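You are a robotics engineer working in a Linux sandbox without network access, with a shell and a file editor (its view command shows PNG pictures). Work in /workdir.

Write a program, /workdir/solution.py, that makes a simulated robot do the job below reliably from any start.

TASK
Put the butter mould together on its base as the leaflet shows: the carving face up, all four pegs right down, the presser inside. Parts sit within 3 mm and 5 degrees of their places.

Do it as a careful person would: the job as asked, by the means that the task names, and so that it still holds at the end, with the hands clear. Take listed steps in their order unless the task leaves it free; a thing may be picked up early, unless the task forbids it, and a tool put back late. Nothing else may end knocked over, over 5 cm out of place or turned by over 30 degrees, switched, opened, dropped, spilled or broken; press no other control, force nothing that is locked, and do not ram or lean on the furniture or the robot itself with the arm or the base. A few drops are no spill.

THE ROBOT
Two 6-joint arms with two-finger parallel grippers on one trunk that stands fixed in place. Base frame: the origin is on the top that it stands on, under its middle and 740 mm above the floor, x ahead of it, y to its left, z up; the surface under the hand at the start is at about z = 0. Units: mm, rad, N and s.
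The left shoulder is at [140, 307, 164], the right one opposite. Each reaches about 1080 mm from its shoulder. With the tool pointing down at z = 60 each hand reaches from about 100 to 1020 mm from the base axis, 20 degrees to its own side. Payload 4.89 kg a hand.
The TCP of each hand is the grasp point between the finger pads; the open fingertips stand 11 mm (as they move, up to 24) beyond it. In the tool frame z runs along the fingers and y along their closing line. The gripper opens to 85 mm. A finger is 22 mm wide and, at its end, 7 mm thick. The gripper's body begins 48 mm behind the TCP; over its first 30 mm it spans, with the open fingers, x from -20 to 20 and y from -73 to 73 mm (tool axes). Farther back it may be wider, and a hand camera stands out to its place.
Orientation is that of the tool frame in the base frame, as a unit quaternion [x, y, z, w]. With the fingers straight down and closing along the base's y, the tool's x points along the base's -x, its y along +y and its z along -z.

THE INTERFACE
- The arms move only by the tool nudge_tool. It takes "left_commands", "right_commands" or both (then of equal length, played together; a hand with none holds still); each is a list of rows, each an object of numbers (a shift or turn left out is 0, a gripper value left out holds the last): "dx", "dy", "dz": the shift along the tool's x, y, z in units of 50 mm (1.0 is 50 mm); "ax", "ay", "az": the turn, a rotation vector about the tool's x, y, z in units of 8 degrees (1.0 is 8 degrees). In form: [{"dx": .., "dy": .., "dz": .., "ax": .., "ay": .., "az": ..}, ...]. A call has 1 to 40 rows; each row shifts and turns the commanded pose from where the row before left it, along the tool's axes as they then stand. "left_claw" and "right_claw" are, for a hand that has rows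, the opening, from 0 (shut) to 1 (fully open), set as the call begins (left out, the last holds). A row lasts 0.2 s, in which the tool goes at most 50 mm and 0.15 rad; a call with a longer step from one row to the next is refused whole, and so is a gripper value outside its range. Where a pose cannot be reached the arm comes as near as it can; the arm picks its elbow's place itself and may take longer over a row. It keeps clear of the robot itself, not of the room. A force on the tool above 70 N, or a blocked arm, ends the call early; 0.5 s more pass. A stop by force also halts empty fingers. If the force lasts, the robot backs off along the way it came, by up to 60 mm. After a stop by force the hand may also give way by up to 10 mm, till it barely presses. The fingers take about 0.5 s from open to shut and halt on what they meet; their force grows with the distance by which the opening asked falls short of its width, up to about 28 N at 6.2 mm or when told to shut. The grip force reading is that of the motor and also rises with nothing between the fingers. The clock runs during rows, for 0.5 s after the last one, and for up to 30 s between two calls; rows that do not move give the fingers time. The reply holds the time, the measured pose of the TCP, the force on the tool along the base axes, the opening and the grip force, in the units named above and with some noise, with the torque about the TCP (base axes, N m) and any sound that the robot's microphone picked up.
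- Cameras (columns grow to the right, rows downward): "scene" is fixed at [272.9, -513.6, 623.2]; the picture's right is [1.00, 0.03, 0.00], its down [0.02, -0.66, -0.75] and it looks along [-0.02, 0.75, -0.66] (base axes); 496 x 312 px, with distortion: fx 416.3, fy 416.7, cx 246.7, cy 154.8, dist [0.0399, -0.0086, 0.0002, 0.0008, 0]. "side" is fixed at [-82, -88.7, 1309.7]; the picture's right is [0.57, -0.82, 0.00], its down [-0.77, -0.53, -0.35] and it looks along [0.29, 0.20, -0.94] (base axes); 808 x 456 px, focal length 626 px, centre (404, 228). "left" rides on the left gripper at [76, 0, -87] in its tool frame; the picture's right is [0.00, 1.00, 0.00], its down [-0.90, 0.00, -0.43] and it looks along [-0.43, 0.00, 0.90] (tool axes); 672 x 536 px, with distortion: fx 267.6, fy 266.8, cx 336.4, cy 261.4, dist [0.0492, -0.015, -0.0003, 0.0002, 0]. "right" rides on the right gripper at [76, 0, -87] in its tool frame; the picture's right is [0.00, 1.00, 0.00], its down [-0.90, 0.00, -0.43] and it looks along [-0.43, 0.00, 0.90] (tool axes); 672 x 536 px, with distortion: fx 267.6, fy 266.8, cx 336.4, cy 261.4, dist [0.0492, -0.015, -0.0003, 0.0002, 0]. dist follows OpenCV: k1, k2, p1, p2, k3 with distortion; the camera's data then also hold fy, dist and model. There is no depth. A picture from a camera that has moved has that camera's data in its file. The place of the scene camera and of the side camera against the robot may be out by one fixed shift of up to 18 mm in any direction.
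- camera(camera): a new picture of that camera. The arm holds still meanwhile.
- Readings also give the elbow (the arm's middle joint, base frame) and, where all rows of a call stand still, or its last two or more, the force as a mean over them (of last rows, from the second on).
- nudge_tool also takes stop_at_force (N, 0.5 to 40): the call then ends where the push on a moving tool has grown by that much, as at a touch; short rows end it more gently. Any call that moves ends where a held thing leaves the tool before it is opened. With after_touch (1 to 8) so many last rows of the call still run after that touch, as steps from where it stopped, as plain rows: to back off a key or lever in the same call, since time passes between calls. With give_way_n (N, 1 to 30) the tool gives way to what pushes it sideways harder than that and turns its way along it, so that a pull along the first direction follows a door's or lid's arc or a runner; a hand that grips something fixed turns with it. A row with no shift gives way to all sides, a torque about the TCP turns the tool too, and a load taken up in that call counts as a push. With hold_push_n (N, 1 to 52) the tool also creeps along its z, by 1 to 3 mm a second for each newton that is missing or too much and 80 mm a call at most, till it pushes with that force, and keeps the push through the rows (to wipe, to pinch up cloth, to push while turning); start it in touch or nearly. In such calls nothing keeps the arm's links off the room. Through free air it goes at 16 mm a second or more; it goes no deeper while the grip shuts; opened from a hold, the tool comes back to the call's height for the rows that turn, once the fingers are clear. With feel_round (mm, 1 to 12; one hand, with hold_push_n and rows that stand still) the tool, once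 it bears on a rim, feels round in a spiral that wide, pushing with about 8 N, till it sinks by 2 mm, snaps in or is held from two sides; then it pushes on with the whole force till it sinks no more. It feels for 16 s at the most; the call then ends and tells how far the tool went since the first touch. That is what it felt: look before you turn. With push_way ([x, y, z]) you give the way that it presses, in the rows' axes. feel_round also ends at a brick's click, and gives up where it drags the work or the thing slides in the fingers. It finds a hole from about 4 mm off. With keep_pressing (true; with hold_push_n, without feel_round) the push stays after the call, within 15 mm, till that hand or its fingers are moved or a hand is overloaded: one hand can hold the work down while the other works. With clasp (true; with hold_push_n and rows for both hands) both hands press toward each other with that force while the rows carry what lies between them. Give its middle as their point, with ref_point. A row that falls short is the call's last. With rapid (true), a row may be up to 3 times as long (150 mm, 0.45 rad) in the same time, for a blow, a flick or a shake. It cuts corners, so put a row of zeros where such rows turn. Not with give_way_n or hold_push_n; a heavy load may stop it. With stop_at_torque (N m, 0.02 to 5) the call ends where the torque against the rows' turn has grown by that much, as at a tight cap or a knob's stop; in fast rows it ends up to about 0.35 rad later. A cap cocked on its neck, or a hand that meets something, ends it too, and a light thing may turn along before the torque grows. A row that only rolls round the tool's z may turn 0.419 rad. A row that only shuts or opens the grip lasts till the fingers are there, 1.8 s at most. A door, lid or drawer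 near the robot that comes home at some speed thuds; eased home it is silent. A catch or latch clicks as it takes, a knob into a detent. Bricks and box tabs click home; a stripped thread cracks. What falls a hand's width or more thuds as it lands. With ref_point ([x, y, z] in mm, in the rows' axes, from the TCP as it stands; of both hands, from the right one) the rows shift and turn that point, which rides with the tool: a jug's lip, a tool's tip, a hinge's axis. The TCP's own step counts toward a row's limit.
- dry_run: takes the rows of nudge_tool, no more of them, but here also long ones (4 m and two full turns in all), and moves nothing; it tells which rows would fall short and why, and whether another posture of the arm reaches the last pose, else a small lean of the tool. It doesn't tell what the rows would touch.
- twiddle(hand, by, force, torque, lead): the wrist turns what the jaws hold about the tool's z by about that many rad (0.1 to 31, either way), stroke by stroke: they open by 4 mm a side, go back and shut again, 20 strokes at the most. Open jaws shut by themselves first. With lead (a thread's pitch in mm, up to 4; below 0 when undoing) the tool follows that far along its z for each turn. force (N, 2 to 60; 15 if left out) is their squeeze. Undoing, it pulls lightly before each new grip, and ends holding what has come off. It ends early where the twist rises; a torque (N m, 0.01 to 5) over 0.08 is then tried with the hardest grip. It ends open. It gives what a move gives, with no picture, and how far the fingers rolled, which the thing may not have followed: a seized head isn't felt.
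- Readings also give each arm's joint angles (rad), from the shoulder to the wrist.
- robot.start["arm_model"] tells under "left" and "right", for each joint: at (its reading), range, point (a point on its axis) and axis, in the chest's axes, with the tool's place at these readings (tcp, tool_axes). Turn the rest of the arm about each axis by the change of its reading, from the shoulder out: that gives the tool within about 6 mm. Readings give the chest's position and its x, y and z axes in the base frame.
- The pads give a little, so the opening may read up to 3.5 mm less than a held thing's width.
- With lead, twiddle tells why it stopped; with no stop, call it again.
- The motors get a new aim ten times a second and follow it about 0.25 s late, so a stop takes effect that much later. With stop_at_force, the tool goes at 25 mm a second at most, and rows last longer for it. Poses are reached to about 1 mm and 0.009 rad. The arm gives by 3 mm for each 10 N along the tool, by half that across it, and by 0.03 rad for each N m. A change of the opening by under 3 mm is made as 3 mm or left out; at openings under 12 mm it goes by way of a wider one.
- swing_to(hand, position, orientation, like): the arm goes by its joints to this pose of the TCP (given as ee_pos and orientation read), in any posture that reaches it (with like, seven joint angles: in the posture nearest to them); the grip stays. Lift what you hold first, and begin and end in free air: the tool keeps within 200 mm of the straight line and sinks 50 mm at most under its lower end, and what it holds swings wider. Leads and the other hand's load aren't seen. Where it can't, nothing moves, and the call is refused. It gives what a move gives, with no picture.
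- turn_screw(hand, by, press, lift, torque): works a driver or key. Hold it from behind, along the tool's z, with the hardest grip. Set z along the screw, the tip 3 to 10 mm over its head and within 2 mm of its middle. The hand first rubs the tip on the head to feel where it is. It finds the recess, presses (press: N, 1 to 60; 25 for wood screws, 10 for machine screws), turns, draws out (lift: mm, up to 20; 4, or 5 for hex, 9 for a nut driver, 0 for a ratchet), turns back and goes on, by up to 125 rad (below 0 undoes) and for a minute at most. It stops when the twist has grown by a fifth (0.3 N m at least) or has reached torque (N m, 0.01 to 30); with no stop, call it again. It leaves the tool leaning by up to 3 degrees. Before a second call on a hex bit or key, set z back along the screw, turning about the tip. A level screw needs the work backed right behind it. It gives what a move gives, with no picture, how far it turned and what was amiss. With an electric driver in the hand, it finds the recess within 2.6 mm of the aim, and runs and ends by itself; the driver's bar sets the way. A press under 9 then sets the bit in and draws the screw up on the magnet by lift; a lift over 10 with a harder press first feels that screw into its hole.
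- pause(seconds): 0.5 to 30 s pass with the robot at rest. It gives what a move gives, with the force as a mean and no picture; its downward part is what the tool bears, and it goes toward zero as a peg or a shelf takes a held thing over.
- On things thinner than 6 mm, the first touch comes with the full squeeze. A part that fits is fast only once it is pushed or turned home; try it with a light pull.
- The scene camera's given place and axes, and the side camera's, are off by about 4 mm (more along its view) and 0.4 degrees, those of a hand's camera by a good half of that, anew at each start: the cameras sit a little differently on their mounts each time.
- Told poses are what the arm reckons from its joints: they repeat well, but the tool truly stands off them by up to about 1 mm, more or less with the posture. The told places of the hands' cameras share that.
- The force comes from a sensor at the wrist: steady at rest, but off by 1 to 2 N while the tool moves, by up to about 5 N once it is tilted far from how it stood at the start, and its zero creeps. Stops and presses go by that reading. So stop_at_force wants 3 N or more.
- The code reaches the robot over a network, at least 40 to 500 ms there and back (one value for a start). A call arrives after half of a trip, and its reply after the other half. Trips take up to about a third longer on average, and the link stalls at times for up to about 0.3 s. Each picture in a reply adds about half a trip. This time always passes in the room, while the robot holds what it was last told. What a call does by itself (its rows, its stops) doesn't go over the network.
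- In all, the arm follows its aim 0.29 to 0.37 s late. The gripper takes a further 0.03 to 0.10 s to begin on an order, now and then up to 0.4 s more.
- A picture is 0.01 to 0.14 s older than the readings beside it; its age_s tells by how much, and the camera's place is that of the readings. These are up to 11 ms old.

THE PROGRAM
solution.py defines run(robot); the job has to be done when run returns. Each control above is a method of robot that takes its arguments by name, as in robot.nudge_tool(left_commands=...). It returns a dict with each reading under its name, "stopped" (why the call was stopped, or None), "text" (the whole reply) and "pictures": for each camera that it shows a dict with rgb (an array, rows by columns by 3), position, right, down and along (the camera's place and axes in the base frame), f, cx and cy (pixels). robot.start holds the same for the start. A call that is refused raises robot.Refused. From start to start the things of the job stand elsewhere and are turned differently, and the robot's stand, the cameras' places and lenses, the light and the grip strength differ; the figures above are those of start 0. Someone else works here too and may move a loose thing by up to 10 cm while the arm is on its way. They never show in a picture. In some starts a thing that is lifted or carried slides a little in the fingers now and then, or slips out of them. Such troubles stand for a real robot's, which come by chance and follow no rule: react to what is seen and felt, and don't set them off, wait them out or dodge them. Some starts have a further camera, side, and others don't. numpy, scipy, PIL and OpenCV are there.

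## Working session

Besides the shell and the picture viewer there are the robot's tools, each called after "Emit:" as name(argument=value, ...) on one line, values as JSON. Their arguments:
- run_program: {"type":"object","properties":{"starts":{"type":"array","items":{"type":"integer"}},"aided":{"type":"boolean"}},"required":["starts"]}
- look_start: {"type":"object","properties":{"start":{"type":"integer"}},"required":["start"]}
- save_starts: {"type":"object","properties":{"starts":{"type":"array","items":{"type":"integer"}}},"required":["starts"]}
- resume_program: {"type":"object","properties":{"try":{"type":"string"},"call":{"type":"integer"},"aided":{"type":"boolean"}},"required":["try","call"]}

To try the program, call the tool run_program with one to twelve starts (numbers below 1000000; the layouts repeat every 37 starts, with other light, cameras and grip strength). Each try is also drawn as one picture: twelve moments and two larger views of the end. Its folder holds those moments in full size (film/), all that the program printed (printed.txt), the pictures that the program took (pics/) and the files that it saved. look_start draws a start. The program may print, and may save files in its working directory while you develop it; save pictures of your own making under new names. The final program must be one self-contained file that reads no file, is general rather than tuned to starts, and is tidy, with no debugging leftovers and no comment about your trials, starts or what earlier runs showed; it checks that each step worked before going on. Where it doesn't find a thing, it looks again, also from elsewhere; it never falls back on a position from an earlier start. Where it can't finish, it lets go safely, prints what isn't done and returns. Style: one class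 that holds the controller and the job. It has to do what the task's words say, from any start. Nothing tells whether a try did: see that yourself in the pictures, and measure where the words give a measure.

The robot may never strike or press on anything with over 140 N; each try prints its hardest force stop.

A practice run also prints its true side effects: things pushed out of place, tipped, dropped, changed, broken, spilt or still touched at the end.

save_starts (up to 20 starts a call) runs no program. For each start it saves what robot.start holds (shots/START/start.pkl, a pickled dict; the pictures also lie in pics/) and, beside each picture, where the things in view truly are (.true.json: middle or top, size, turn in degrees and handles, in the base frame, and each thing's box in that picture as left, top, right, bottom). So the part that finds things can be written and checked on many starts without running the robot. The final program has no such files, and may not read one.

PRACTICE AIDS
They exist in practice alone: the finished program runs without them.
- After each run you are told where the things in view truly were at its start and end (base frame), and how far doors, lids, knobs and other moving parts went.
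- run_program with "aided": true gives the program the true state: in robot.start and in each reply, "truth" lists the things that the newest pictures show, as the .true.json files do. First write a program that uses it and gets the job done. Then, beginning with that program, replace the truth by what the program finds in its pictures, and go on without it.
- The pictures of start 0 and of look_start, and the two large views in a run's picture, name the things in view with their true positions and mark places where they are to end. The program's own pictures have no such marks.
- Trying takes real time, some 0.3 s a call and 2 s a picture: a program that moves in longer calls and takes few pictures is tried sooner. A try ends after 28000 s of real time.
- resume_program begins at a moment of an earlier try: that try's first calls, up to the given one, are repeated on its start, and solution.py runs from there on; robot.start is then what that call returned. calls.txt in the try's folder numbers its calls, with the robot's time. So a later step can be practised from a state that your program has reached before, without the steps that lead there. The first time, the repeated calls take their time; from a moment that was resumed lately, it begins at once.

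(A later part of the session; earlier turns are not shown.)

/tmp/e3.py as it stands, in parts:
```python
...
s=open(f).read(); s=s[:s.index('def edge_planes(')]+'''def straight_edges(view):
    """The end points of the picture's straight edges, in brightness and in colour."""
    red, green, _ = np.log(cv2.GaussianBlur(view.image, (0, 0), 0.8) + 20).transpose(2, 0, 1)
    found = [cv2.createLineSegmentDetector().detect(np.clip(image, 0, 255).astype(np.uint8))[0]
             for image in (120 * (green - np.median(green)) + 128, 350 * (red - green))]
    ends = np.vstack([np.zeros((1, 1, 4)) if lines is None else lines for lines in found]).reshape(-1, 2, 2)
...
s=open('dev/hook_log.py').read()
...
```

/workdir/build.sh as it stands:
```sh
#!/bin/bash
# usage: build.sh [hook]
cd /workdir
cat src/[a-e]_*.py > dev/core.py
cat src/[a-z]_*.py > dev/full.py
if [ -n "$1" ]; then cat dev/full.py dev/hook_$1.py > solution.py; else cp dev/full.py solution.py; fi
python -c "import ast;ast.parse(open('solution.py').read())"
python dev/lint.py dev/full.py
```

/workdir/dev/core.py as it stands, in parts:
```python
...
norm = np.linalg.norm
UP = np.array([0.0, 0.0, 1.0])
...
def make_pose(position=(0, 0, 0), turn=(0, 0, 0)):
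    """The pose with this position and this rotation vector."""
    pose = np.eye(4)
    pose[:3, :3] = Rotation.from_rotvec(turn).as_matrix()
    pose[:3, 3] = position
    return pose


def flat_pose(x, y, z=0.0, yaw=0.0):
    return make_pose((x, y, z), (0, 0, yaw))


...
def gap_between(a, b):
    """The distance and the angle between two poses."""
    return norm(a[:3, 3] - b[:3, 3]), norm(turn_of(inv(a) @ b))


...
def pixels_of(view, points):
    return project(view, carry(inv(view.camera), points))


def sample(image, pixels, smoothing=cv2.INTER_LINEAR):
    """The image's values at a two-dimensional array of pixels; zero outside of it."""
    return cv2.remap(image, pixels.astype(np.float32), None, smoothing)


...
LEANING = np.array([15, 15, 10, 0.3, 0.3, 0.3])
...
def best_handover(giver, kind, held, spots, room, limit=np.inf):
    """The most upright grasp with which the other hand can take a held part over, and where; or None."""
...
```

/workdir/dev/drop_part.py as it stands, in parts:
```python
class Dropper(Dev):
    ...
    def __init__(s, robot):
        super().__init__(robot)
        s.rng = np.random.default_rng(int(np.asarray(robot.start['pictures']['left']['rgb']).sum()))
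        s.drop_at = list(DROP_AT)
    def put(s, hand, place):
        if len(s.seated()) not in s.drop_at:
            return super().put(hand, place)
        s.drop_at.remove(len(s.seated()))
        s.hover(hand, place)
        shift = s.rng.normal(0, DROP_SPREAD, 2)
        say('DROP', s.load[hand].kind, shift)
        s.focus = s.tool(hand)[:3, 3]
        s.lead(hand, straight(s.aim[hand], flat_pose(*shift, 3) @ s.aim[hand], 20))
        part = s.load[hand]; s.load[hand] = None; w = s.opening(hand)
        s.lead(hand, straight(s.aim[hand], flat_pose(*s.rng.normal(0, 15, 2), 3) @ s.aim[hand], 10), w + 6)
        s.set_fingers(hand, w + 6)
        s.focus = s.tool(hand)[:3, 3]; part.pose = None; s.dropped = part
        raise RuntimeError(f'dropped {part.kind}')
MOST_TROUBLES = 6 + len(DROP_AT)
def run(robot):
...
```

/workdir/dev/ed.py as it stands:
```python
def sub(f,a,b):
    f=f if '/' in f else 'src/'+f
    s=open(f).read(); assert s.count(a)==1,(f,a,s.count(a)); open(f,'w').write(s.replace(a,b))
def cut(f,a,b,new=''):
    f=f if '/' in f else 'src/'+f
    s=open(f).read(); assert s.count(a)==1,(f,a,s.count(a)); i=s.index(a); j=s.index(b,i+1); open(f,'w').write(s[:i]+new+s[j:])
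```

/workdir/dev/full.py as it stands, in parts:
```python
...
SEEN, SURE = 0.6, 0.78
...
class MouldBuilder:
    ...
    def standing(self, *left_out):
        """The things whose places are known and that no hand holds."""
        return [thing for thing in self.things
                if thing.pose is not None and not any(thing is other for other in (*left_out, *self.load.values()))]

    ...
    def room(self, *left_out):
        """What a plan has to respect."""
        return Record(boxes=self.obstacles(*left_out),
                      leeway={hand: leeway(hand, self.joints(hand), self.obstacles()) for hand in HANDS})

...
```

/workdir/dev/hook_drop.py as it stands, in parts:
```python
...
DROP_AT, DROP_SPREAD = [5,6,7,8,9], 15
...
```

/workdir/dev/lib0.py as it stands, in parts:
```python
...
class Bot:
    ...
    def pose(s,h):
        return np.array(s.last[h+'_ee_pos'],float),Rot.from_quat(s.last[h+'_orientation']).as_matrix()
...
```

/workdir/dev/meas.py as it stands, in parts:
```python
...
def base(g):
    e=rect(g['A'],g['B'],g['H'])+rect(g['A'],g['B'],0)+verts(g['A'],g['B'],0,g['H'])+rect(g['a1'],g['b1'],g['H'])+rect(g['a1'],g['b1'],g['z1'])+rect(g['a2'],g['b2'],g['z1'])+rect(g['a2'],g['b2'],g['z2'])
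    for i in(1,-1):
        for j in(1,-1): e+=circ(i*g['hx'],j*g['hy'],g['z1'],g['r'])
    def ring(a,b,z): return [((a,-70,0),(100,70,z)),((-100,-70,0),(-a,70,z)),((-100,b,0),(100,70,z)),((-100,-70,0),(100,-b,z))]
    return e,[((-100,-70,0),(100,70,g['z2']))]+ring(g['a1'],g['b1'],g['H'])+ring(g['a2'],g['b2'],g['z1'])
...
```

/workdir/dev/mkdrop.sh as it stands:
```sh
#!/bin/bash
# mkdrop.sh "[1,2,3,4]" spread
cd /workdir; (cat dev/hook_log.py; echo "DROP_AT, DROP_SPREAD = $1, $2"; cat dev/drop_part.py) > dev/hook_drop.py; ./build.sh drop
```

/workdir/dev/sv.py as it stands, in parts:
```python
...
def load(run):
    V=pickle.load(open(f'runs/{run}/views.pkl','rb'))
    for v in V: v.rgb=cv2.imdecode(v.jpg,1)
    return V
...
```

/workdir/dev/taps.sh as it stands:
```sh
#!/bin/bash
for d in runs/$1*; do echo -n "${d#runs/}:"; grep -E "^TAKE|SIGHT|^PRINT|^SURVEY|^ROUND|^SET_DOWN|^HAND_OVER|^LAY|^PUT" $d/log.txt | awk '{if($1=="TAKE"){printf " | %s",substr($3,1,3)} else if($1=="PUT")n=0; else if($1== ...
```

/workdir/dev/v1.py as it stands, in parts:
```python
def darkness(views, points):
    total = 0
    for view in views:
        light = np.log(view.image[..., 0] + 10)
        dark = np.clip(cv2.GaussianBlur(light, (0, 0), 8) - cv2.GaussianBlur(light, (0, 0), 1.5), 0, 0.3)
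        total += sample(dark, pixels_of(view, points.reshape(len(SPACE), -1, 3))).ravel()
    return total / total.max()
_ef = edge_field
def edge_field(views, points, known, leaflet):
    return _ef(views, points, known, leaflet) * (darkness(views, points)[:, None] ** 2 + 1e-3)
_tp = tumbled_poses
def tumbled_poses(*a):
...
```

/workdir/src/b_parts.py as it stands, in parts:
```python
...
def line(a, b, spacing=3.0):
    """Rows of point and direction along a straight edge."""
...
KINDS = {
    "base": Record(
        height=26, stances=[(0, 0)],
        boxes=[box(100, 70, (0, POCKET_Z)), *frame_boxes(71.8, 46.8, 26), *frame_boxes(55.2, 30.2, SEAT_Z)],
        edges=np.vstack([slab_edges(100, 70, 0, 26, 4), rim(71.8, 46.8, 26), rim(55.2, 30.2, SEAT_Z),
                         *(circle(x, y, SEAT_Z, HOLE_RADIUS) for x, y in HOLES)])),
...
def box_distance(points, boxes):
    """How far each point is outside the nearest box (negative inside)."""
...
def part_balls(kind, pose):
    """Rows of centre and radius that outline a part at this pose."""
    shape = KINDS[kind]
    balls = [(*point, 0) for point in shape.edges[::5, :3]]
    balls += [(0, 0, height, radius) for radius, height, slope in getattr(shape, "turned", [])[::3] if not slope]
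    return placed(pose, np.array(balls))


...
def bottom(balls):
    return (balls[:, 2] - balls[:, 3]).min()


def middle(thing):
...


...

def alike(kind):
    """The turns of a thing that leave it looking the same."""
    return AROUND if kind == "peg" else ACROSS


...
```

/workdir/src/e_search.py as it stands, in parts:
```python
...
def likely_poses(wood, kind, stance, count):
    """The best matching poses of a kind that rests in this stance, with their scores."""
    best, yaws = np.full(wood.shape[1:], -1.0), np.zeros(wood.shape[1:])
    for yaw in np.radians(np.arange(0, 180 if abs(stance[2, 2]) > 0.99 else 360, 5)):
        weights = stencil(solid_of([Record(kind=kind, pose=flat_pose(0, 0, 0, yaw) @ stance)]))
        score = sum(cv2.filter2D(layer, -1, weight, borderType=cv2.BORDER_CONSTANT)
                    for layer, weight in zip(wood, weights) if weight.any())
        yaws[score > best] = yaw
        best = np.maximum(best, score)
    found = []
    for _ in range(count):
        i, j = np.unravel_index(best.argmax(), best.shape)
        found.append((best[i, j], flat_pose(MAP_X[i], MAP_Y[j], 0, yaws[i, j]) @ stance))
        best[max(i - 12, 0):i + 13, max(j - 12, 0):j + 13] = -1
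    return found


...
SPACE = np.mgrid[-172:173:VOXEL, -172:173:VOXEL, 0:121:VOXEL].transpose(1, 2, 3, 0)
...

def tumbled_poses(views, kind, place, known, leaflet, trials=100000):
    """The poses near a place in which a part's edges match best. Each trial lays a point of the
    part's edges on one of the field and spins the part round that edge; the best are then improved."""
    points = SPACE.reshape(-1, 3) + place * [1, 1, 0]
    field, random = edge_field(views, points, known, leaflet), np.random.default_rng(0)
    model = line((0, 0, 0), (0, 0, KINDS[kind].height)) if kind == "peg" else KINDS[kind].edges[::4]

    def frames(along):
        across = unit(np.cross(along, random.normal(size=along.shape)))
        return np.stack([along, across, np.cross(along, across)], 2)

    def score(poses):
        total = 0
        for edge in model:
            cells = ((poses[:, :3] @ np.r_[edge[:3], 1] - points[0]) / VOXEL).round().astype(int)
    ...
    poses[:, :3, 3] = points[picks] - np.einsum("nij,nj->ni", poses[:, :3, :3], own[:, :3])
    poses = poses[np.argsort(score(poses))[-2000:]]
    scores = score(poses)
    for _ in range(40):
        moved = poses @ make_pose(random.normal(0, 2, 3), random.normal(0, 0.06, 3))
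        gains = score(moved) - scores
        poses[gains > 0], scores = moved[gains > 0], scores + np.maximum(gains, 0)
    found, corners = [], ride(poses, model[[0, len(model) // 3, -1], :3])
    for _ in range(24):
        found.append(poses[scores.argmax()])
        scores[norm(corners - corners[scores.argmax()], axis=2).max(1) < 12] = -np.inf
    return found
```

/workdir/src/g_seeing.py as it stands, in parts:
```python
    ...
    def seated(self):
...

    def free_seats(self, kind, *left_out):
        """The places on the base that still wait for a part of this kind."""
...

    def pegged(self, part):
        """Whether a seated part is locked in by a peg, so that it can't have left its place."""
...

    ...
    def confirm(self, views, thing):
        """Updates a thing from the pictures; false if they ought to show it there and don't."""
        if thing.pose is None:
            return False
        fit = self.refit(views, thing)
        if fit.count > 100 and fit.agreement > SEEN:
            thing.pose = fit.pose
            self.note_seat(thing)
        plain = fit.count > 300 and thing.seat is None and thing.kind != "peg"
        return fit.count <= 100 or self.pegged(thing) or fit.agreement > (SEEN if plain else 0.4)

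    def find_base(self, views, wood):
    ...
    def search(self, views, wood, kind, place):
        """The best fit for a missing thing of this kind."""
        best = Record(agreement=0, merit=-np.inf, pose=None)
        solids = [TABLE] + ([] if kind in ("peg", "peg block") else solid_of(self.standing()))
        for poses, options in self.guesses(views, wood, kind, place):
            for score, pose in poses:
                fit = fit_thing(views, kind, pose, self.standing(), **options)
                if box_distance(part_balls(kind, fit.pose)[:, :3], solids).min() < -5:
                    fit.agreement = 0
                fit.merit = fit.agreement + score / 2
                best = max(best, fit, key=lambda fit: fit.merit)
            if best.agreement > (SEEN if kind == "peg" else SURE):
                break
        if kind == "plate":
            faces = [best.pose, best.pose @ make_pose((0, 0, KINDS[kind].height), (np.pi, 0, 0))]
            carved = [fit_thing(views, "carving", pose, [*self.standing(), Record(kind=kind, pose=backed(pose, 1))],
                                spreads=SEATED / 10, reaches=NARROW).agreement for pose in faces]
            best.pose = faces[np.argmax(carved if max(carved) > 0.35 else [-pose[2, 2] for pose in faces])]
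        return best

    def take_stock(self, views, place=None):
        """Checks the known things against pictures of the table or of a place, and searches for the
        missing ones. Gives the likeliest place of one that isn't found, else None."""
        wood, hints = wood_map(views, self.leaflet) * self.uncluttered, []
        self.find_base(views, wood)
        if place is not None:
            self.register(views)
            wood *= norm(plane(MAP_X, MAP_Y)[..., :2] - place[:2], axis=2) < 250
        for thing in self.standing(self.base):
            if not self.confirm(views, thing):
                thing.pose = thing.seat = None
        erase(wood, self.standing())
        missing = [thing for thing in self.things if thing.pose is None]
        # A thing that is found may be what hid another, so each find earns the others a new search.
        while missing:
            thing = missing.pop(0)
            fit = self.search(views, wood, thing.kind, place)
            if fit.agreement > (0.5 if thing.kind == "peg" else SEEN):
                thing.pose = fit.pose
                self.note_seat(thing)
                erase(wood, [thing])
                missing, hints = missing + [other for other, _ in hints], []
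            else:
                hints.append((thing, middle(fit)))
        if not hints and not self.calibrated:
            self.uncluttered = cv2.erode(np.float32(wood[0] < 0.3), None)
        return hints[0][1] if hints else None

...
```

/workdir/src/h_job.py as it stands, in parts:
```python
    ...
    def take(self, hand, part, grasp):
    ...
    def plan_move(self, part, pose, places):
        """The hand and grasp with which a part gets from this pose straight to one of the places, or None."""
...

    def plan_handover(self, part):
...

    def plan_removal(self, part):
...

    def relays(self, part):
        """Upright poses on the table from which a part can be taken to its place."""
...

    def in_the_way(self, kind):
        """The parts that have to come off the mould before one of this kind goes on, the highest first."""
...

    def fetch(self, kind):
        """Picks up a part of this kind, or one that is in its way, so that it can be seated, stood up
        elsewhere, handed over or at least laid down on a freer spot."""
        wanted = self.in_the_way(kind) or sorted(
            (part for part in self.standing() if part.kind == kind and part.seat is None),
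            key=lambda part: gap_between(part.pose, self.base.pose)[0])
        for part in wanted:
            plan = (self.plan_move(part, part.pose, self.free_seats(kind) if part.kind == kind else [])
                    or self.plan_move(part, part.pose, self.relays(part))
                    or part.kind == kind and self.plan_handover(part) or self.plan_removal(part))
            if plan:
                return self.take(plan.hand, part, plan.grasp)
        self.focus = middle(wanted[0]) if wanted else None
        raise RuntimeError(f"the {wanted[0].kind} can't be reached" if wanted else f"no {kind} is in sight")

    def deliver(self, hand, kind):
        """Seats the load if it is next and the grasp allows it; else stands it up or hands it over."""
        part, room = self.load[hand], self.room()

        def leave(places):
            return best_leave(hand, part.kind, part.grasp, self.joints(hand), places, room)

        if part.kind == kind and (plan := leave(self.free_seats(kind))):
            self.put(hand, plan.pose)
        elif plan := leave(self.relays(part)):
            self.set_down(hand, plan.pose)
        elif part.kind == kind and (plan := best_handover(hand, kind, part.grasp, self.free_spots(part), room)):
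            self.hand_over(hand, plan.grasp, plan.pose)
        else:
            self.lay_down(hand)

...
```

```bash
cd /workdir && python - <<'E'
import sys; sys.path[:0]=['dev']
from ed import *
e='src/e_search.py'
sub(e,'''def tumbled_poses(''','''def darkness(views):
    """An image-sized measure of how much darker than its surroundings each pixel is."""
    return views


def tumbled_poses(''')
cut(e,'def darkness(views):','def tumbled_poses(','''def darkness(views, points):
    """From 0 to 1, how much darker than their surroundings an array of points looks."""
    total = 1e-3
    for view in views:
        light = np.log(view.image[..., 0] + 10)
        dark = np.clip(cv2.GaussianBlur(light, (0, 0), 8) - cv2.GaussianBlur(light, (0, 0), 1.5), 0, 0.3)
        total += sample(dark, pixels_of(view, points))
    return total / total.max()


''')
sub(e,'''    model = line((0, 0, 0), (0, 0, KINDS[kind].height)) if kind == "peg" else KINDS[kind].edges[::4]
''','''    model, count, variants = KINDS[kind].edges[::4], 24, [np.eye(4)]
    if kind == "peg":
        # A peg shows as a dark line, with its head at either end.
        model, count = line((0, 0, 0), KINDS[kind].height * UP), 6
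        variants = [end @ flat_pose(0, 0, slide) for end in (np.eye(4), upended(kind)) for slide in range(-20, 21, 10)]
        field *= darkness(views, points.reshape(len(SPACE), -1, 3)).reshape(-1, 1) ** 2
''')
sub(e,'''    for _ in range(24):
        found.append(poses[scores.argmax()])
''','''    for _ in range(count):
        found += [poses[scores.argmax()] @ variant for variant in variants]
''')
sub('src/b_parts.py','''def alike(kind):''','''def upended(kind):
    """The turn that swaps a thing's top and bottom."""
    return make_pose(KINDS[kind].height * UP, (np.pi, 0, 0))


def upright_peg(thing):
    return thing.kind == "peg" and thing.pose[2, 2] > 0.99


def alike(kind):''')
sub('src/b_parts.py','''    }[kind]



''','''    }[kind]


''')
g='src/g_seeing.py'
sub(g,"best.pose @ make_pose((0, 0, KINDS[kind].height), (np.pi, 0, 0))]","best.pose @ upended(kind)]")
sub(g,'''        plain = fit.count > 300 and thing.seat is None and thing.kind != "peg"
        return fit.count <= 100 or self.pegged(thing) or fit.agreement > (SEEN if plain else 0.4)
''','''        if fit.count <= (300 if upright_peg(thing) else 100) or self.pegged(thing):
            return True
        return fit.agreement > (SEEN if fit.count > 300 and thing.seat is None and not upright_peg(thing) else 0.4)
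''')
sub(g,'''                if box_distance(part_balls(kind, fit.pose)[:, :3], solids).min() < -5:
''','''                sunk = box_distance(part_balls(kind, fit.pose)[:, :3], solids).min() < -5
                if sunk or options.get("spreads") is LEANING and fit.count < 400:
''')
sub(g,'''            if best.agreement > (SEEN if kind == "peg" else SURE):''','''            if best.agreement > (SEEN if upright_peg(best) else SURE):''')
sub(g,'''best = Record(agreement=0, merit=-np.inf, pose=None)''','''best = Record(kind=None, agreement=0, merit=-np.inf)''')
sub(g,'''fit.agreement > (0.5 if thing.kind == "peg" else SEEN)''','''fit.agreement > (0.5 if upright_peg(fit) else SEEN)''')
h='src/h_job.py'
cut(h,'    def fetch(self, kind):','    def deliver(','''    def walling_in(self, part):
        """The seated parts that can come off to make room round a part: boards before pegs, near before far."""
        walls = [wall for wall in self.seated() if wall.kind in ("side board", "peg") and not self.pegged(wall)]
        return sorted(walls, key=lambda wall: (wall.kind == "peg", norm(middle(wall) - middle(part))))

    def fetch(self, kind):
        """Picks up a part of this kind, or one that is in its way, so that it can be seated, stood up
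        elsewhere, handed over or at least laid down on a freer spot."""
        if wanted := self.in_the_way(kind):
            wanted += self.walling_in(wanted[0])
        else:
            wanted = sorted((part for part in self.standing() if part.kind == kind and part.seat is None),
                            key=lambda part: gap_between(part.pose, self.base.pose)[0])
        for part in wanted:
            due = part.kind == kind and part.seat is None
            plan = (due and self.plan_move(part, part.pose, self.free_seats(kind))
                    or self.plan_move(part, part.pose, self.relays(part))
                    or due and self.plan_handover(part) or self.plan_removal(part))
            if plan:
                return self.take(plan.hand, part, plan.grasp)
        self.focus = middle(wanted[0]) if wanted else None
        raise RuntimeError(f"the {wanted[0].kind} can't be reached" if wanted else f"no {kind} is in sight")

''')
sub(h,'''        part, room = self.load[hand], self.room()

        def leave''','''        part, room = self.load[hand], self.room()
        due = part.kind == kind and not self.in_the_way(kind)

        def leave''')
sub(h,"if part.kind == kind and (plan := leave(","if due and (plan := leave(")
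sub(h,"elif part.kind == kind and (plan := best_handover(","elif due and (plan := best_handover(")
E
./build.sh log; python dev/restock.py 029_start42 1;  python dev/restock.py 029_start43 1; python dev/restock.py 029_start41 4; python dev/restock.py 026_start16 1
```

```text
long 672; long 723; 
  SEARCH peg a0.73 n914 [395.55 150.17  36.42] [0.86 0.5  0.11]
stock 1 hint None undone ['peg', 'presser'] 11 s
  handover plan False
  TAKE left side board 16 tilt 1
  SEARCH peg a0.83 n770 [158.64  48.8   25.95] [ 0.12 -0.86 -0.49]
stock 1 hint None undone ['peg', 'presser'] 11 s
  handover plan True
  TAKE left peg 8 tilt 15
  SEARCH peg a0.81 n839 [301.62 163.07  36.5 ] [ 0.99 -0.07  0.13]
stock 4 hint None undone ['peg', 'presser'] 12 s
  handover plan False
  TAKE left side board 16 tilt 0
  SEARCH peg a0.79 n777 [ 56.17 118.32  24.27] [-0.84  0.29 -0.46]
stock 1 hint None undone ['peg', 'presser'] 10 s
  handover plan False
  TAKE left peg 15 tilt 6
```

```bash
cd /workdir && python - <<'E'
import sys; sys.path[:0]=['dev']
from ed import *
f='dev/drop_part.py'
sub(f,"        shift = s.rng.normal(0, DROP_SPREAD, 2)\n","        shift = s.rng.normal(0, DROP_SPREAD, 2) if DROP_SPREAD else 0.55 * (s.base.pose - place)[:2, 3]\n")
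sub(f,"s.drop_at = list(DROP_AT)","s.drop_at = list(DROP_AT) if DROP_SPREAD else [int(s.rng.choice(DROP_AT))]")
sub(f,"s.rng.normal(0, 15, 2)","s.rng.normal(0, DROP_SPREAD * 0.7, 2)")
sub(f,"6 + len(DROP_AT)","14")
E
dev/mkdrop.sh "[5,6,7,8]" 0
```

```text
long 672; long 723; 
```

Emit:
run_program(starts=[44,45,46,47], aided=true)

```text
start 44: the program ran to its end; ended at 2003 s after 911 calls; force stops 0; side effects: none; picture: runs/030_start44/film.png
truly, at the start (base frame, mm): mould base middle [298.0, 0.0, 13.0], turned -91.0 degrees; carved plate middle [89.0, 217.0, 7.0], turned 111.0 degrees; end board middle [84.0, -125.0, 28.0], turned 2.0 degrees; side board middle [327.0, 225.0, 28.0], turned -94.0 degrees; end board middle [139.0, 28.0, 28.0], turned -107.0 degrees; side board middle [480.0, 148.0, 28.0], turned 104.0 degrees; corner peg middle [360.0, -167.0, 49.0], turned -78.0 degrees; corner peg middle [371.0, -216.0, 49.0], turned -78.0 degrees; corner peg middle [382.0, -265.0, 49.0], turned -78.0 degrees; corner peg middle [392.0, -314.0, 49.0], turned -78.0 degrees; butter presser middle [200.0, -404.0, 42.0], turned -106.0 degrees; peg block middle [376.0, -240.0, 18.0], turned -78.0 degrees; buttermilk basin middle [650.0, -510.0, 43.0], turned -90.0 degrees; leaflet middle [660.0, 89.0, 133.0], turned -89.0 degrees
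truly, at the end (base frame, mm): mould base middle [300.0, 0.0, 13.0], turned -91.0 degrees; carved plate middle [300.0, 0.0, 25.0], turned 90.0 degrees; end board middle [299.0, -64.0, 50.0], turned -1.0 degrees; side board middle [261.0, 0.0, 50.0], turned -91.0 degrees; end board middle [300.0, 63.0, 50.0], turned 179.0 degrees; side board middle [338.0, -1.0, 50.0], turned 90.0 degrees; corner peg middle [261.0, -63.0, 53.0], turned -146.0 degrees; corner peg middle [263.0, 63.0, 53.0], turned -102.0 degrees; corner peg middle [337.0, -64.0, 53.0], turned 124.0 degrees; corner peg middle [339.0, 62.0, 53.0], turned 55.0 degrees; butter presser middle [299.0, -1.0, 74.0], turned 89.0 degrees
the plate slipped out of the right hand
the end board isn't seen to sit right
dropped peg
the presser doesn't go into its place
the presser doesn't go into its place
the presser doesn't go into its place
the presser doesn't go into its place
the presser doesn't go into its place
the presser doesn't go into its place
the presser doesn't go into its place
the presser doesn't go into its place
the presser doesn't go into its place
the presser doesn't go into its place
the presser slipped out of the left hand
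The mould is put together.

start 45: the program ran to its end; ended at 1462 s after 616 calls; force stops 0; side effects: none; picture: runs/030_start45/film.png
truly, at the start (base frame, mm): mould base middle [203.0, 134.0, 13.0], turned -17.0 degrees; carved plate middle [455.0, 164.0, 7.0], turned 93.0 degrees; end board middle [550.0, -205.0, 28.0], turned 21.0 degrees; side board middle [210.0, 332.0, 28.0], turned 69.0 degrees; end board middle [285.0, -32.0, 28.0], turned -107.0 degrees; side board middle [406.0, 435.0, 28.0], turned -134.0 degrees; corner peg middle [400.0, -8.0, 49.0], turned -92.0 degrees; corner peg middle [398.0, -58.0, 49.0], turned -92.0 degrees; corner peg middle [397.0, -108.0, 49.0], turned -92.0 degrees; corner peg middle [396.0, -158.0, 49.0], turned -92.0 degrees; butter presser middle [320.0, -251.0, 42.0], turned 174.0 degrees; leaflet middle [624.0, 85.0, 133.0], turned -88.0 degrees; buttermilk basin middle [650.0, -360.0, 43.0], turned -90.0 degrees; peg block middle [398.0, -83.0, 18.0], turned -92.0 degrees; butter paddle middle [530.0, 574.0, 7.0], turned 93.0 degrees
truly, at the end (base frame, mm): mould base middle [205.0, 135.0, 13.0], turned -17.0 degrees; carved plate middle [205.0, 135.0, 25.0], turned 163.0 degrees; end board middle [144.0, 154.0, 50.0], turned 73.0 degrees; side board middle [215.0, 172.0, 50.0], turned -17.0 degrees; end board middle [265.0, 117.0, 50.0], turned -107.0 degrees; side board middle [193.0, 98.0, 50.0], turned 163.0 degrees; corner peg middle [155.0, 190.0, 53.0], turned -50.0 degrees; corner peg middle [133.0, 117.0, 53.0], turned -96.0 degrees; corner peg middle [254.0, 80.0, 53.0], turned -73.0 degrees; corner peg middle [276.0, 154.0, 53.0], turned -96.0 degrees; butter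 presser middle [193.0, 427.0, 42.0], turned 45.0 degrees
dropped peg
the presser doesn't go into its place
the presser doesn't go into its place
the base isn't where it was
the base isn't where it was
the base isn't where it was
the base isn't where it was
the base isn't where it was
the base isn't where it was
the base isn't where it was
the base isn't where it was
the base isn't where it was
the base isn't where it was
the presser doesn't go into its place
the presser slipped out of the left hand
Not in place: presser

start 46: the program ran to its end; ended at 1510 s after 686 calls; force stops 0; side effects: none; picture: runs/030_start46/film.png
truly, at the start (base frame, mm): mould base middle [393.0, 211.0, 13.0], turned -170.0 degrees; carved plate middle [446.0, 382.0, 7.0], turned 0.0 degrees; end board middle [480.0, -124.0, 28.0], turned 91.0 degrees; side board middle [67.0, 201.0, 28.0], turned 105.0 degrees; end board middle [253.0, -60.0, 28.0], turned -123.0 degrees; side board middle [187.0, 215.0, 28.0], turned 69.0 degrees; corner peg middle [424.0, -5.0, 49.0], turned -91.0 degrees; corner peg middle [423.0, -55.0, 49.0], turned -91.0 degrees; corner peg middle [421.0, -105.0, 49.0], turned -91.0 degrees; corner peg middle [420.0, -155.0, 49.0], turned -91.0 degrees; butter presser middle [209.0, -204.0, 42.0], turned 64.0 degrees; leaflet middle [638.0, 162.0, 133.0], turned -93.0 degrees; buttermilk basin middle [650.0, -310.0, 43.0], turned -90.0 degrees; peg block middle [422.0, -80.0, 18.0], turned -91.0 degrees
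truly, at the end (base frame, mm): mould base middle [393.0, 213.0, 13.0], turned -169.0 degrees; carved plate middle [393.0, 213.0, 25.0], turned 11.0 degrees; end board middle [330.0, 201.0, 50.0], turned 101.0 degrees; side board middle [386.0, 250.0, 50.0], turned 11.0 degrees; end board middle [455.0, 225.0, 50.0], turned -79.0 degrees; side board middle [399.0, 175.0, 50.0], turned 10.0 degrees; corner peg middle [337.0, 164.0, 53.0], turned -81.0 degrees; corner peg middle [324.0, 238.0, 53.0], turned -96.0 degrees; corner peg middle [448.0, 262.0, 53.0], turned 42.0 degrees; corner peg middle [479.0, 184.0, 64.0], turned -171.0 degrees; butter presser middle [393.0, 213.0, 74.0], turned 11.0 degrees
the peg isn't seen to sit right
dropped peg
the peg had to be put down
the peg had to be put down
the peg isn't where it was
the peg had to be put down
the peg doesn't go into its place
the peg isn't seen to sit right
The mould is put together.

start 47: the program ran to its end; ended at 2073 s after 765 calls; force stops 0; side effects: none; picture: runs/030_start47/film.png
truly, at the start (base frame, mm): mould base middle [273.0, 165.0, 13.0], turned 13.0 degrees; carved plate middle [348.0, 398.0, 7.0], turned -64.0 degrees; end board middle [170.0, -109.0, 28.0], turned -142.0 degrees; side board middle [399.0, 295.0, 28.0], turned -174.0 degrees; end board middle [459.0, 111.0, 28.0], turned -41.0 degrees; side board middle [478.0, 480.0, 28.0], turned 123.0 degrees; corner peg middle [421.0, -3.0, 49.0], turned -85.0 degrees; corner peg middle [425.0, -52.0, 49.0], turned -85.0 degrees; corner peg middle [429.0, -102.0, 49.0], turned -85.0 degrees; corner peg middle [433.0, -152.0, 49.0], turned -85.0 degrees; butter presser middle [299.0, -194.0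, 42.0], turned -6.0 degrees; leaflet middle [654.0, 177.0, 133.0], turned -89.0 degrees; buttermilk basin middle [650.0, -310.0, 43.0], turned -90.0 degrees; peg block middle [427.0, -77.0, 18.0], turned -85.0 degrees
truly, at the end (base frame, mm): mould base middle [274.0, 169.0, 13.0], turned 14.0 degrees; carved plate middle [274.0, 169.0, 25.0], turned -166.0 degrees; end board middle [212.0, 153.0, 50.0], turned -75.0 degrees; side board middle [264.0, 206.0, 50.0], turned -165.0 degrees; end board middle [335.0, 184.0, 50.0], turned -75.0 degrees; side board middle [283.0, 132.0, 50.0], turned -166.0 degrees; corner peg middle [325.0, 221.0, 53.0], turned 71.0 degrees; corner peg middle [344.0, 147.0, 53.0], turned -46.0 degrees; corner peg middle [222.0, 117.0, 53.0], turned -91.0 degrees; corner peg middle [202.0, 190.0, 53.0], turned 105.0 degrees; butter presser middle [274.0, 169.0, 74.0], turned 14.0 degrees
the side board slipped out of the left hand
no side board is in sight
no side board is in sight
no side board is in sight
no side board is in sight
no side board is in sight
no side board is in sight
the side board isn't where it was
dropped peg
The mould is put together.
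```

```bash
cd /workdir; dev/taps.sh 030 | sed "s/ ROUND/ R/g; s/ the presser doesn't go into its place/P/g; s/ the base isn't where it was/B/g"; grep -nE "^[A-Z]|SEARCH|SEAT peg|refit peg a|SIGHT" runs/030_start46/log.txt | sed -n '/doesn.t go into/,$p' | grep -vE "TRAVEL" | cut -c1-130 | head -60
```

```text
030_start44: SURVEY | pla [ the plate slipped out of the right hand] R | end 0.1 [ the end board isn't seen to sit right] R | end 0.6 | sid 0.2 | sid 0.0 | peg 66.1 1.3 | peg 0.3 | peg [ dropped peg] R | peg 0.2 | peg -0.7 | pre 49.2 54.2 46.4 46.5 48.4 51.7 44.7 35.9 [P] R 34.7 33.8 33.1 33.0 33.0 32.1 32.2 31.8 [P] R 31.6 31.7 30.8 31.2 30.5 30.7 31.0 30.8 [P] R 38.0 36.7 36.6 34.4 34.2 34.0 33.7 33.9 [P] R 33.7 33.8 33.6 33.4 33.5 34.0 33.3 33.5 [P] R 33.6 33.5 33.6 33.5 33.9 33.4 33.3 33.2 [P] R 34.4 34.5 34.4 34.5 34.4 34.2 34.5 34.5 [P] R 34.5 34.2 34.1 34.7 34.0 34.1 34.1 34.6 [P] R 35.5 35.9 35.4 35.8 35.8 35.7 35.9 35.7 [P] R 40.2 40.2 39.8 39.6 39.4 39.2 39.2 39.1 [P] R [ the presser slipped out of the left hand] R | pre -0.1 R [ The mould is put together.]
030_start45: SURVEY | pla 0.2 | end -0.0 | end 0.7 | sid -0.2 | sid 0.2 | peg [ dropped peg] R | peg 1.0 | peg 0.7 | peg 1.5 | peg 0.7 | pre 42.9 16.6 16.7 26.1 30.2 18.3 35.1 17.9 [P] R 63.0 61.9 18.1 18.2 18.2 18.3 18.2 18.2 [P] R 36.9 [B] R [B] R [B] R [B] R [B] R [B] R [B] R [B] R [B] R [B] R 14.8 11.7 12.5 14.5 11.2 11.0 11.5 11.0 [P] R [ the presser slipped out of the left hand] [ Not in place: presser]
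030_start46: SURVEY R | pla 0.4 | end 0.2 | end 1.8 | sid 27.3 0.9 | sid -0.0 | peg -0.2 [ the peg isn't seen to sit right] R | peg -0.3 | peg -0.8 | peg [ dropped peg] R | peg LAY_DOWN [ the peg had to be put down] R | peg LAY_DOWN [ the peg had to be put down] R | sid SET_DOWN | peg [ the peg isn't where it was] R | peg LAY_DOWN [ the peg had to be put down] R SURVEY | sid 0.3 | peg -0.5 | peg HAND_OVER -0.5 | peg HAND_OVER HAND_OVER 66.4 66.3 66.3 66.2 66.3 66.3 66.2 66.2 [ the peg doesn't go into its place] R 52.2 51.9 2.5 [ the peg isn't seen to sit right] R | pre 0.1 R [ The mould is put together.]
030_start47: SURVEY | pla 4.1 0.1 | end 0.1 | end 0.6 | sid -0.1 | sid [ the side board slipped out of the left hand] R SURVEY R R [ no side board is in sight] SURVEY R R [ no side board is in sight] SURVEY R R [ no side board is in sight] SURVEY R R [ no side board is in sight] SURVEY R R [ no side board is in sight] SURVEY R R [ no side board is in sight] SURVEY R | sid [ the side board isn't where it was] R 26.4 25.6 0.1 | peg [ dropped peg] R | peg -0.6 | peg 0.2 | peg -0.4 | peg 0.2 | pre -1.1 R [ The mould is put together.]
1416:PRINT the peg doesn't go into its place
1417:REVIEW
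1419:ROUND [393.2  212.49  12.04]
1450:STOCK views [183, 184, 185, 186, 187, 188]
1463:    refit peg a0.87 n277 at [448.8  263.04  51.66] step [-0.57 -0.42  0.77 -0.2   0.52  0.  ]
1464:    SEAT peg [2.97 0.03 1.84] True
1465:    refit peg a0.92 n272 at [323.31 239.52  51.54] step [ 0.18  0.96 -1.9   0.33  0.54 -0.  ]
1466:    SEAT peg [ 2.4  -0.17  1.41] True
1467:    refit peg a0.85 n285 at [337.33 163.22  51.65] step [-0.54  0.32  0.07 -0.32  0.13 -0.  ]
1468:    SEAT peg [1.21 0.04 0.48] True
1470:PUT right
1478:    SIGHT peg h 111.1 [ -1.95  -0.82 111.1   -0.21  -0.18   0.1 ]
1486:    SIGHT peg h 66.6 [-0.03  0.04 66.59 -0.24  0.06  0.02]
1494:    SIGHT peg h 52.2 [-0.56  1.1  52.16  0.02 -0.05  0.01]
1502:    SIGHT peg h 51.9 [ 0.57 -0.93 51.88  0.02 -0.04  0.03]
1512:    SIGHT peg h 2.5 [ 2.25  2.13  2.52  0.23 -0.13  0.01]
1519:    SEAT peg [1.62 5.16 0.92] True
1520:PRINT the peg isn't seen to sit right
1521:REVIEW
1522:ROUND [393.12 212.56  12.08]
1543:STOCK views [195, 196, 197, 198, 199, 200]
1557:    refit peg a0.85 n273 at [448.94 263.85  52.47] step [-0.94  0.11  0.06 -0.05  0.9  -0.  ]
1558:    SEAT peg [3.89 0.12 2.74] True
1559:    refit peg a0.90 n280 at [323.32 239.79  52.31] step [-0.34 -0.45  0.01 -0.19  0.01 -0.  ]
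1560:    SEAT peg [ 1.84 -0.17  1.24] True
1561:    refit peg a0.83 n281 at [336.43 163.84  52.37] step [-0.09  0.69 -0.07 -0.07  0.23 -0.  ]
1562:    SEAT peg [ 1.89 -0.02  0.53] True
1564:    refit peg a0.52 n504 at [465.83 187.82  61.53] step [ 2.53  1.12  4.13  1.55 -0.71 -0.  ]
1566:FETCH presser
1567:TAKE left presser w32 c0.0 tilt0
1583:PUT left
1590:    SIGHT presser h 88.3 [ 0.18 -0.01 87.97 -0.27  0.24  0.46]
1596:    SIGHT presser h 66.0 [ 1.06  0.66 65.62  0.27  0.23  0.02]
1607:    SIGHT presser h 0.1 [ 0.55  0.11 -0.21 -0.2  -0.24  0.16]
1615:REVIEW
1616:ROUND [392.54 213.37  13.25]
1636:STOCK views [208, 209, 210, 211, 212, 213]
1650:    refit peg a0.92 n278 at [449.15 264.01  52.7 ] step [-0.37 -0.3  -0.43 -0.27 -0.07  0.  ]
1651:    SEAT peg [ 4.31 -0.29  2.68] True
1652:    refit peg a0.90 n295 at [323.21 239.84  52.97] step [-0.07 -0.04  0.07 -0.23  0.34 -0.  ]
1653:    SEAT peg [ 1.76 -0.1   0.87] True
1655:    refit peg a0.93 n408 at [336.81 164.08  53.11] step [-0.1  -0.94  0.36 -0.58  0.56  0.  ]
1656:    SEAT peg [1.05 0.33 0.94] True
1658:    refit peg a0.56 n539 at [467.42 188.17  62.25] step [ 5.72  2.67  4.49  2.19 -3.25  0.  ]
1660:PARK left
1662:PARK right
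1664:PRINT The mould is put together.
```

```bash
cd /workdir && sed -n '/^HAND_OVER/,1520p' runs/030_start46/log.txt | tac | sed '/^HAND_OVER/q' | tac | grep -v "TEXT\|fit v.* \(plate\|end board\|presser\|peg block\|base\)\|refit\|SEAT\|TRAVEL\|look v" | cut -c1-130 | sed 's/ \+/ /g' | awk 'NR<32 || NR>66'; python dev/sv.py 030_start46 174 175 176 189 190 191 192 193 194 -z 186,130,486,400,1.5
```

```text
HAND_OVER left w15 c7.5 tilt15
 #561 t1266.1 r rows4 {'right_c': 0.36} pos [302.9 149.9 307.9] F [ 0.7 -0.4 1.3] w 31.6 g 0 
 #562 t1273.1 r rows31 pos [269.2 200.2 347.6] F [0.9 0.3 0.7] w 31.6 g 0 
 #563 t1275.3 l rows7 pos [167.2 199.8 179.8] F [ 0.9 0.3 -0.2] w 7.9 g 43 
 #564 t1276.9 r rows4 pos [269.2 200.2 347.6] F [0.6 0.1 0.5] w 31.6 g 0 
 fit v171 peg a0.73 n175 at [169.52 199.98 137.34] step [ 0.01 -0.07 -0.03 -0.07 0.1 -0. ]
 #566 t1279.5 r rows8 pos [214.1 200.7 253.6] F [0.9 0.4 0.4] w 31.6 g 0 
 #567 t1282.6 r rows12 {'stop_at': 5.0} pos [199.6 199.5 226.9] F [0.9 0.1 0.4] w 31.6 g 0 
 #568 t1284.4 r rows4 {'right_c': 0.0} pos [199.7 199.4 226.9] F [0.9 0.3 0.8] w 14.8 g 42 
 #569 t1286.1 l rows4 {'left_cl': 0.28} pos [167.2 199.7 179.7] F [1. 0.4 0.3] w 24.4 g 0 
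 #570 t1289.3 l rows12 pos [ 96.8 200.5 300.9] F [1. 0.3 0.6] w 24.4 g 0 
 fit v172 peg a0.27 n87 at [170.69 198.8 137.06] step [ 1.06 -0.57 0.2 -0.28 -0.17 -0.05]
PUT right
 #572 t1292.3 r rows10 pos [468.1 185.8 216.9] F [-0.3 0.5 0. ] w 14.8 g 42 
 fit v173 peg a0.27 n86 at [462.08 187.85 122.61] step [-0.09 -0.23 -0.06 -0.1 0.02 0.01]
 RIVAL peg a0.27->0.35 n88 [ 0.27 -0.11 -10.99 -0.09 -0.1 0. ]
 fit v173 side board a0.82 n100 at [401.09 175.41 20.67] step [ 0.54 -0.61 0.05 0.02 0.01 -0.17]
 SIGHT peg h 111.9 [ -0.67 0.53 111.89 -0.08 -0.03 0.27]
 #574 t1294.4 r rows5 pos [468.5 186.4 185.3] F [0.5 0.7 0.4] w 14.8 g 43 
 fit v174 peg a0.28 n85 at [462.51 187.55 90.81] step [ 0. -0.35 -0.06 -0.17 -0.04 0.01]
 RIVAL peg a0.28->0.35 n92 [ -0.42 -0.44 -12.18 -0.28 0.24 0.01]
 fit v174 side board a0.88 n92 at [400.64 175.04 20.6 ] step [ 0.19 -0.59 0.03 0.06 0. -0.17]
 SIGHT peg h 80.1 [ 0.07 1.07 80.14 -0.1 -0.03 0.26]
 #576 t1296.4 r rows5 {'stop_at': 5.0} pos [468.5 184.3 173.7] F [0.5 0.8 0.2] w 14.8 g 42 
 #577 t1297.8 r rows11 {'stop_at': 5.0} pos [468.8 184.5 171.5] F [-0.1 0.7 1.3] w 14.8 g 43 in row 4 (right hand): the force o
 fit v175 peg a0.37 n87 at [462.38 187.45 77.16] step [-0.8 -0.6 -0.06 -0.34 0.46 0.01]
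 fit v175 side board a0.85 n91 at [400.44 175.3 20.74] step [ 0.03 -0.77 0.04 0.08 -0. -0.07]
 SIGHT peg h 66.4 [ 1.08 0.98 66.38 0.55 -0.22 0.29]
 #579 t1299.4 r rows3 {'stop_at': 5.0} pos [467.5 185.6 173. ] F [0.5 0.9 0. ] w 14.8 g 43 
 #580 t1300.8 r rows11 {'stop_at': 5.0} pos [467.8 185.9 171.6] F [0.4 0.7 1. ] w 14.8 g 42 in row 4 (right hand): the force on t
 fit v176 peg a0.47 n86 at [461.36 187.45 77.28] step [ 0.12 -0.4 -0.05 -0.21 -0.11 0.01]
REVIEW
 #602 t1324.6 r rows5 pos [468.9 185.8 216.2] F [ 0.8 0.6 -0.3] w 14.8 g 42 
ROUND [393.2 212.49 12.04]
 #603 t1327.2 r rows9 pos [383.7 360.7 208. ] F [ 0. 0.9 -0.3] w 14.8 g 43 
 fit v183 peg a0.15 n88 at [402.47 363.46 115.36] step [ 0.01 -0.1 -0.01 -0.05 -0.01 0. ]
 RIVAL peg a0.15->0.24 n90 [ 1.78 -0.05 6.47 -0.02 0. -0. ]
 #605 t1330.8 r rows13 pos [261. 278.5 208.7] F [ 0.7 1.1 -1.2] w 14.8 g 43 
 fit v184 peg a0.11 n87 at [267.42 295.7 115.72] step [ 0. -0.16 -0.02 -0.07 -0.01 0.01]
 RIVAL peg a0.11->0.21 n90 [ 1.83 -0.19 6.82 -0.1 -0. 0. ]
 #607 t1334.7 r rows14 pos [269.7 130.7 209.4] F [ 0.4 1. -1.1] w 14.8 g 42 
 fit v185 peg a0.15 n87 at [258.45 144.79 116.34] step [ 0.02 -0.31 -0.01 -0.15 -0.02 0.01]
 RIVAL peg a0.15->0.21 n89 [ 1.89 0.09 7.1 0.05 0.01 -0.01]
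 #609 t1338.2 r rows13 pos [402.8 64.1 210.6] F [ 0.1 1.1 -1. ] w 14.8 g 43 
 fit v186 peg a0.15 n88 at [384.91 61.34 117.66] step [ 0.07 -0.36 0.02 -0.17 -0.03 0.01]
 #611 t1347.4 r rows40 pos [517.6 142. 212. ] F [ 0. 0.7 -1. ] w 14.8 g 43 
 #612 t1349.4 r rows6 pos [525.6 146.4 210.5] F [ 0.1 0.8 -0.7] w 14.8 g 43 
 fit v187 peg a0.17 n88 at [519.52 128.83 117.39] step [ 0.1 -0.38 0.02 -0.19 -0.05 0.01]
 RIVAL peg a0.17->0.23 n87 [ 1.12 -0.03 4.37 -0. 0.04 -0. ]
 #614 t1353.0 r rows13 pos [515.8 294.8 209.8] F [ 0.3 0.6 -0.8] w 14.8 g 43 
 fit v188 peg a0.23 n88 at [528.17 280.07 117.07] step [-0.01 -0.15 -0.02 -0.07 -0. 0. ]
 RIVAL peg a0.23->0.33 n90 [ 1.92 0.07 6.78 0.03 -0.01 -0.01]
STOCK views [183, 184, 185, 186, 187, 188]
 took 2 s missing [] undone ['peg', 'presser'] wall 901.0
PUT right
 #616 t1357.4 r rows9 pos [466.7 185. 216.5] F [ 0.9 0.5 -0.1] w 14.8 g 43 
 fit v189 peg a0.21 n85 at [460.41 187.11 122.02] step [-0.38 0.07 0.02 0.05 0.24 -0. ]
 fit v189 side board a0.90 n91 at [400.77 175.48 21.02] step [ 0.56 0.06 0.05 -0.01 0.01 -0.19]
 SIGHT peg h 111.1 [ -1.95 -0.82 111.1 -0.21 -0.18 0.1 ]
 #618 t1359.4 r rows5 pos [468.7 185.2 185.8] F [ 0.3 1.1 -0.2] w 14.8 g 43 
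 fit v190 peg a0.24 n86 at [462.93 187.32 90.99] step [-0.04 0.15 -0.02 0.08 0.01 -0. ]
 RIVAL peg a0.24->0.48 n92 [ -0.53 -0.25 -13.74 -0.15 0.25 0.01]
 fit v190 side board a0.92 n79 at [400.36 175.49 20.75] step [-0.01 0.01 -0. -0. -0.02 -0.2 ]
 SIGHT peg h 66.6 [-0.03 0.04 66.59 -0.24 0.06 0.02]
 #620 t1361.0 r rows3 {'stop_at': 5.0} pos [467.7 185.3 186.8] F [0.5 0.7 0.1] w 14.8 g 43 
 #621 t1363.6 r rows11 {'stop_at': 5.0} pos [468.7 185.8 171.4] F [0.8 1. 0.1] w 14.8 g 43 in row 10 (right hand): the force on 
 fit v191 peg a0.28 n63 at [462.46 187.49 62.85] step [-0.03 -0.65 0. -0.31 0.01 0.01]
 fit v191 side board a0.92 n78 at [400.83 175.4 20.74] step [ 0.01 0.13 -0.04 -0. -0.03 -0.42]
 SIGHT peg h 52.2 [-0.56 1.1 52.16 0.02 -0.05 0.01]
 #623 t1366.0 r rows7 {'stop_at': 5.0} pos [468.5 183.2 187. ] F [ 0.4 0.8 -0.4] w 14.8 g 42 
 #624 t1368.5 r rows11 {'stop_at': 5.0} pos [469.1 183.4 171. ] F [-0.1 1. 1.2] w 14.8 g 42 in row 10 (right hand): the force 
 fit v192 peg a0.30 n58 at [463.08 185.98 62.73] step [-0.04 0.27 -0. 0.14 0.02 -0. ]
 fit v192 side board a0.90 n79 at [400.77 175.11 20.98] step [ 0.48 -0.08 0.03 0. -0.01 -0.26]
 SIGHT peg h 51.9 [ 0.57 -0.93 51.88 0.02 -0.04 0.03]
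 #626 t1370.9 r rows7 {'stop_at': 5.0} pos [468.4 185. 186.7] F [ 0. 0.7 -0.6] w 14.8 g 43 
 #627 t1373.9 r rows11 {'stop_at': 5.0} pos [470.5 186. 162. ] F [ 0.7 0.5 -0.1] w 14.8 g 42 
 #628 t1377.0 r rows12 {'stop_at': 5.0} pos [469.5 185.2 133.9] F [3.1 0.6 1.6] w 14.8 g 43 
 #629 t1379.4 r rows8 {'stop_at': 5.0} pos [470.6 185.4 117. ] F [3.5 1.5 3.2] w 14.8 g 43 
 fit v193 peg a0.13 n10 at [465. 188.32 8.64] step [ 0.03 -0.01 0.01 -0. -0.01 0. ]
 RIVAL peg a0.13->0.48 n22 [-0.03 -0.22 4.86 -0.07 0.01 0.01]
 SIGHT peg h 2.5 [ 2.25 2.13 2.52 0.23 -0.13 0.01]
 #631 t1381.8 r rows4 {'right_c': 0.26} pos [470.6 185.4 116.9] F [0.3 0.8 0.2] w 22.3 g 0 
 #632 t1383.7 r rows6 pos [477.7 181.9 150.1] F [ 0.7 0.5 -0.2] w 22.3 g 0 
 fit v194 peg a0.29 n26 at [462.97 187.01 11.08] step [ 0.83 0.57 0.2 -0.78 0.46 -0. ]
 RIVAL peg a0.29->0.54 n36 [0.26 0.52 4.97 0.21 0.26 0. ]
PRINT the peg isn't seen to sit right
```

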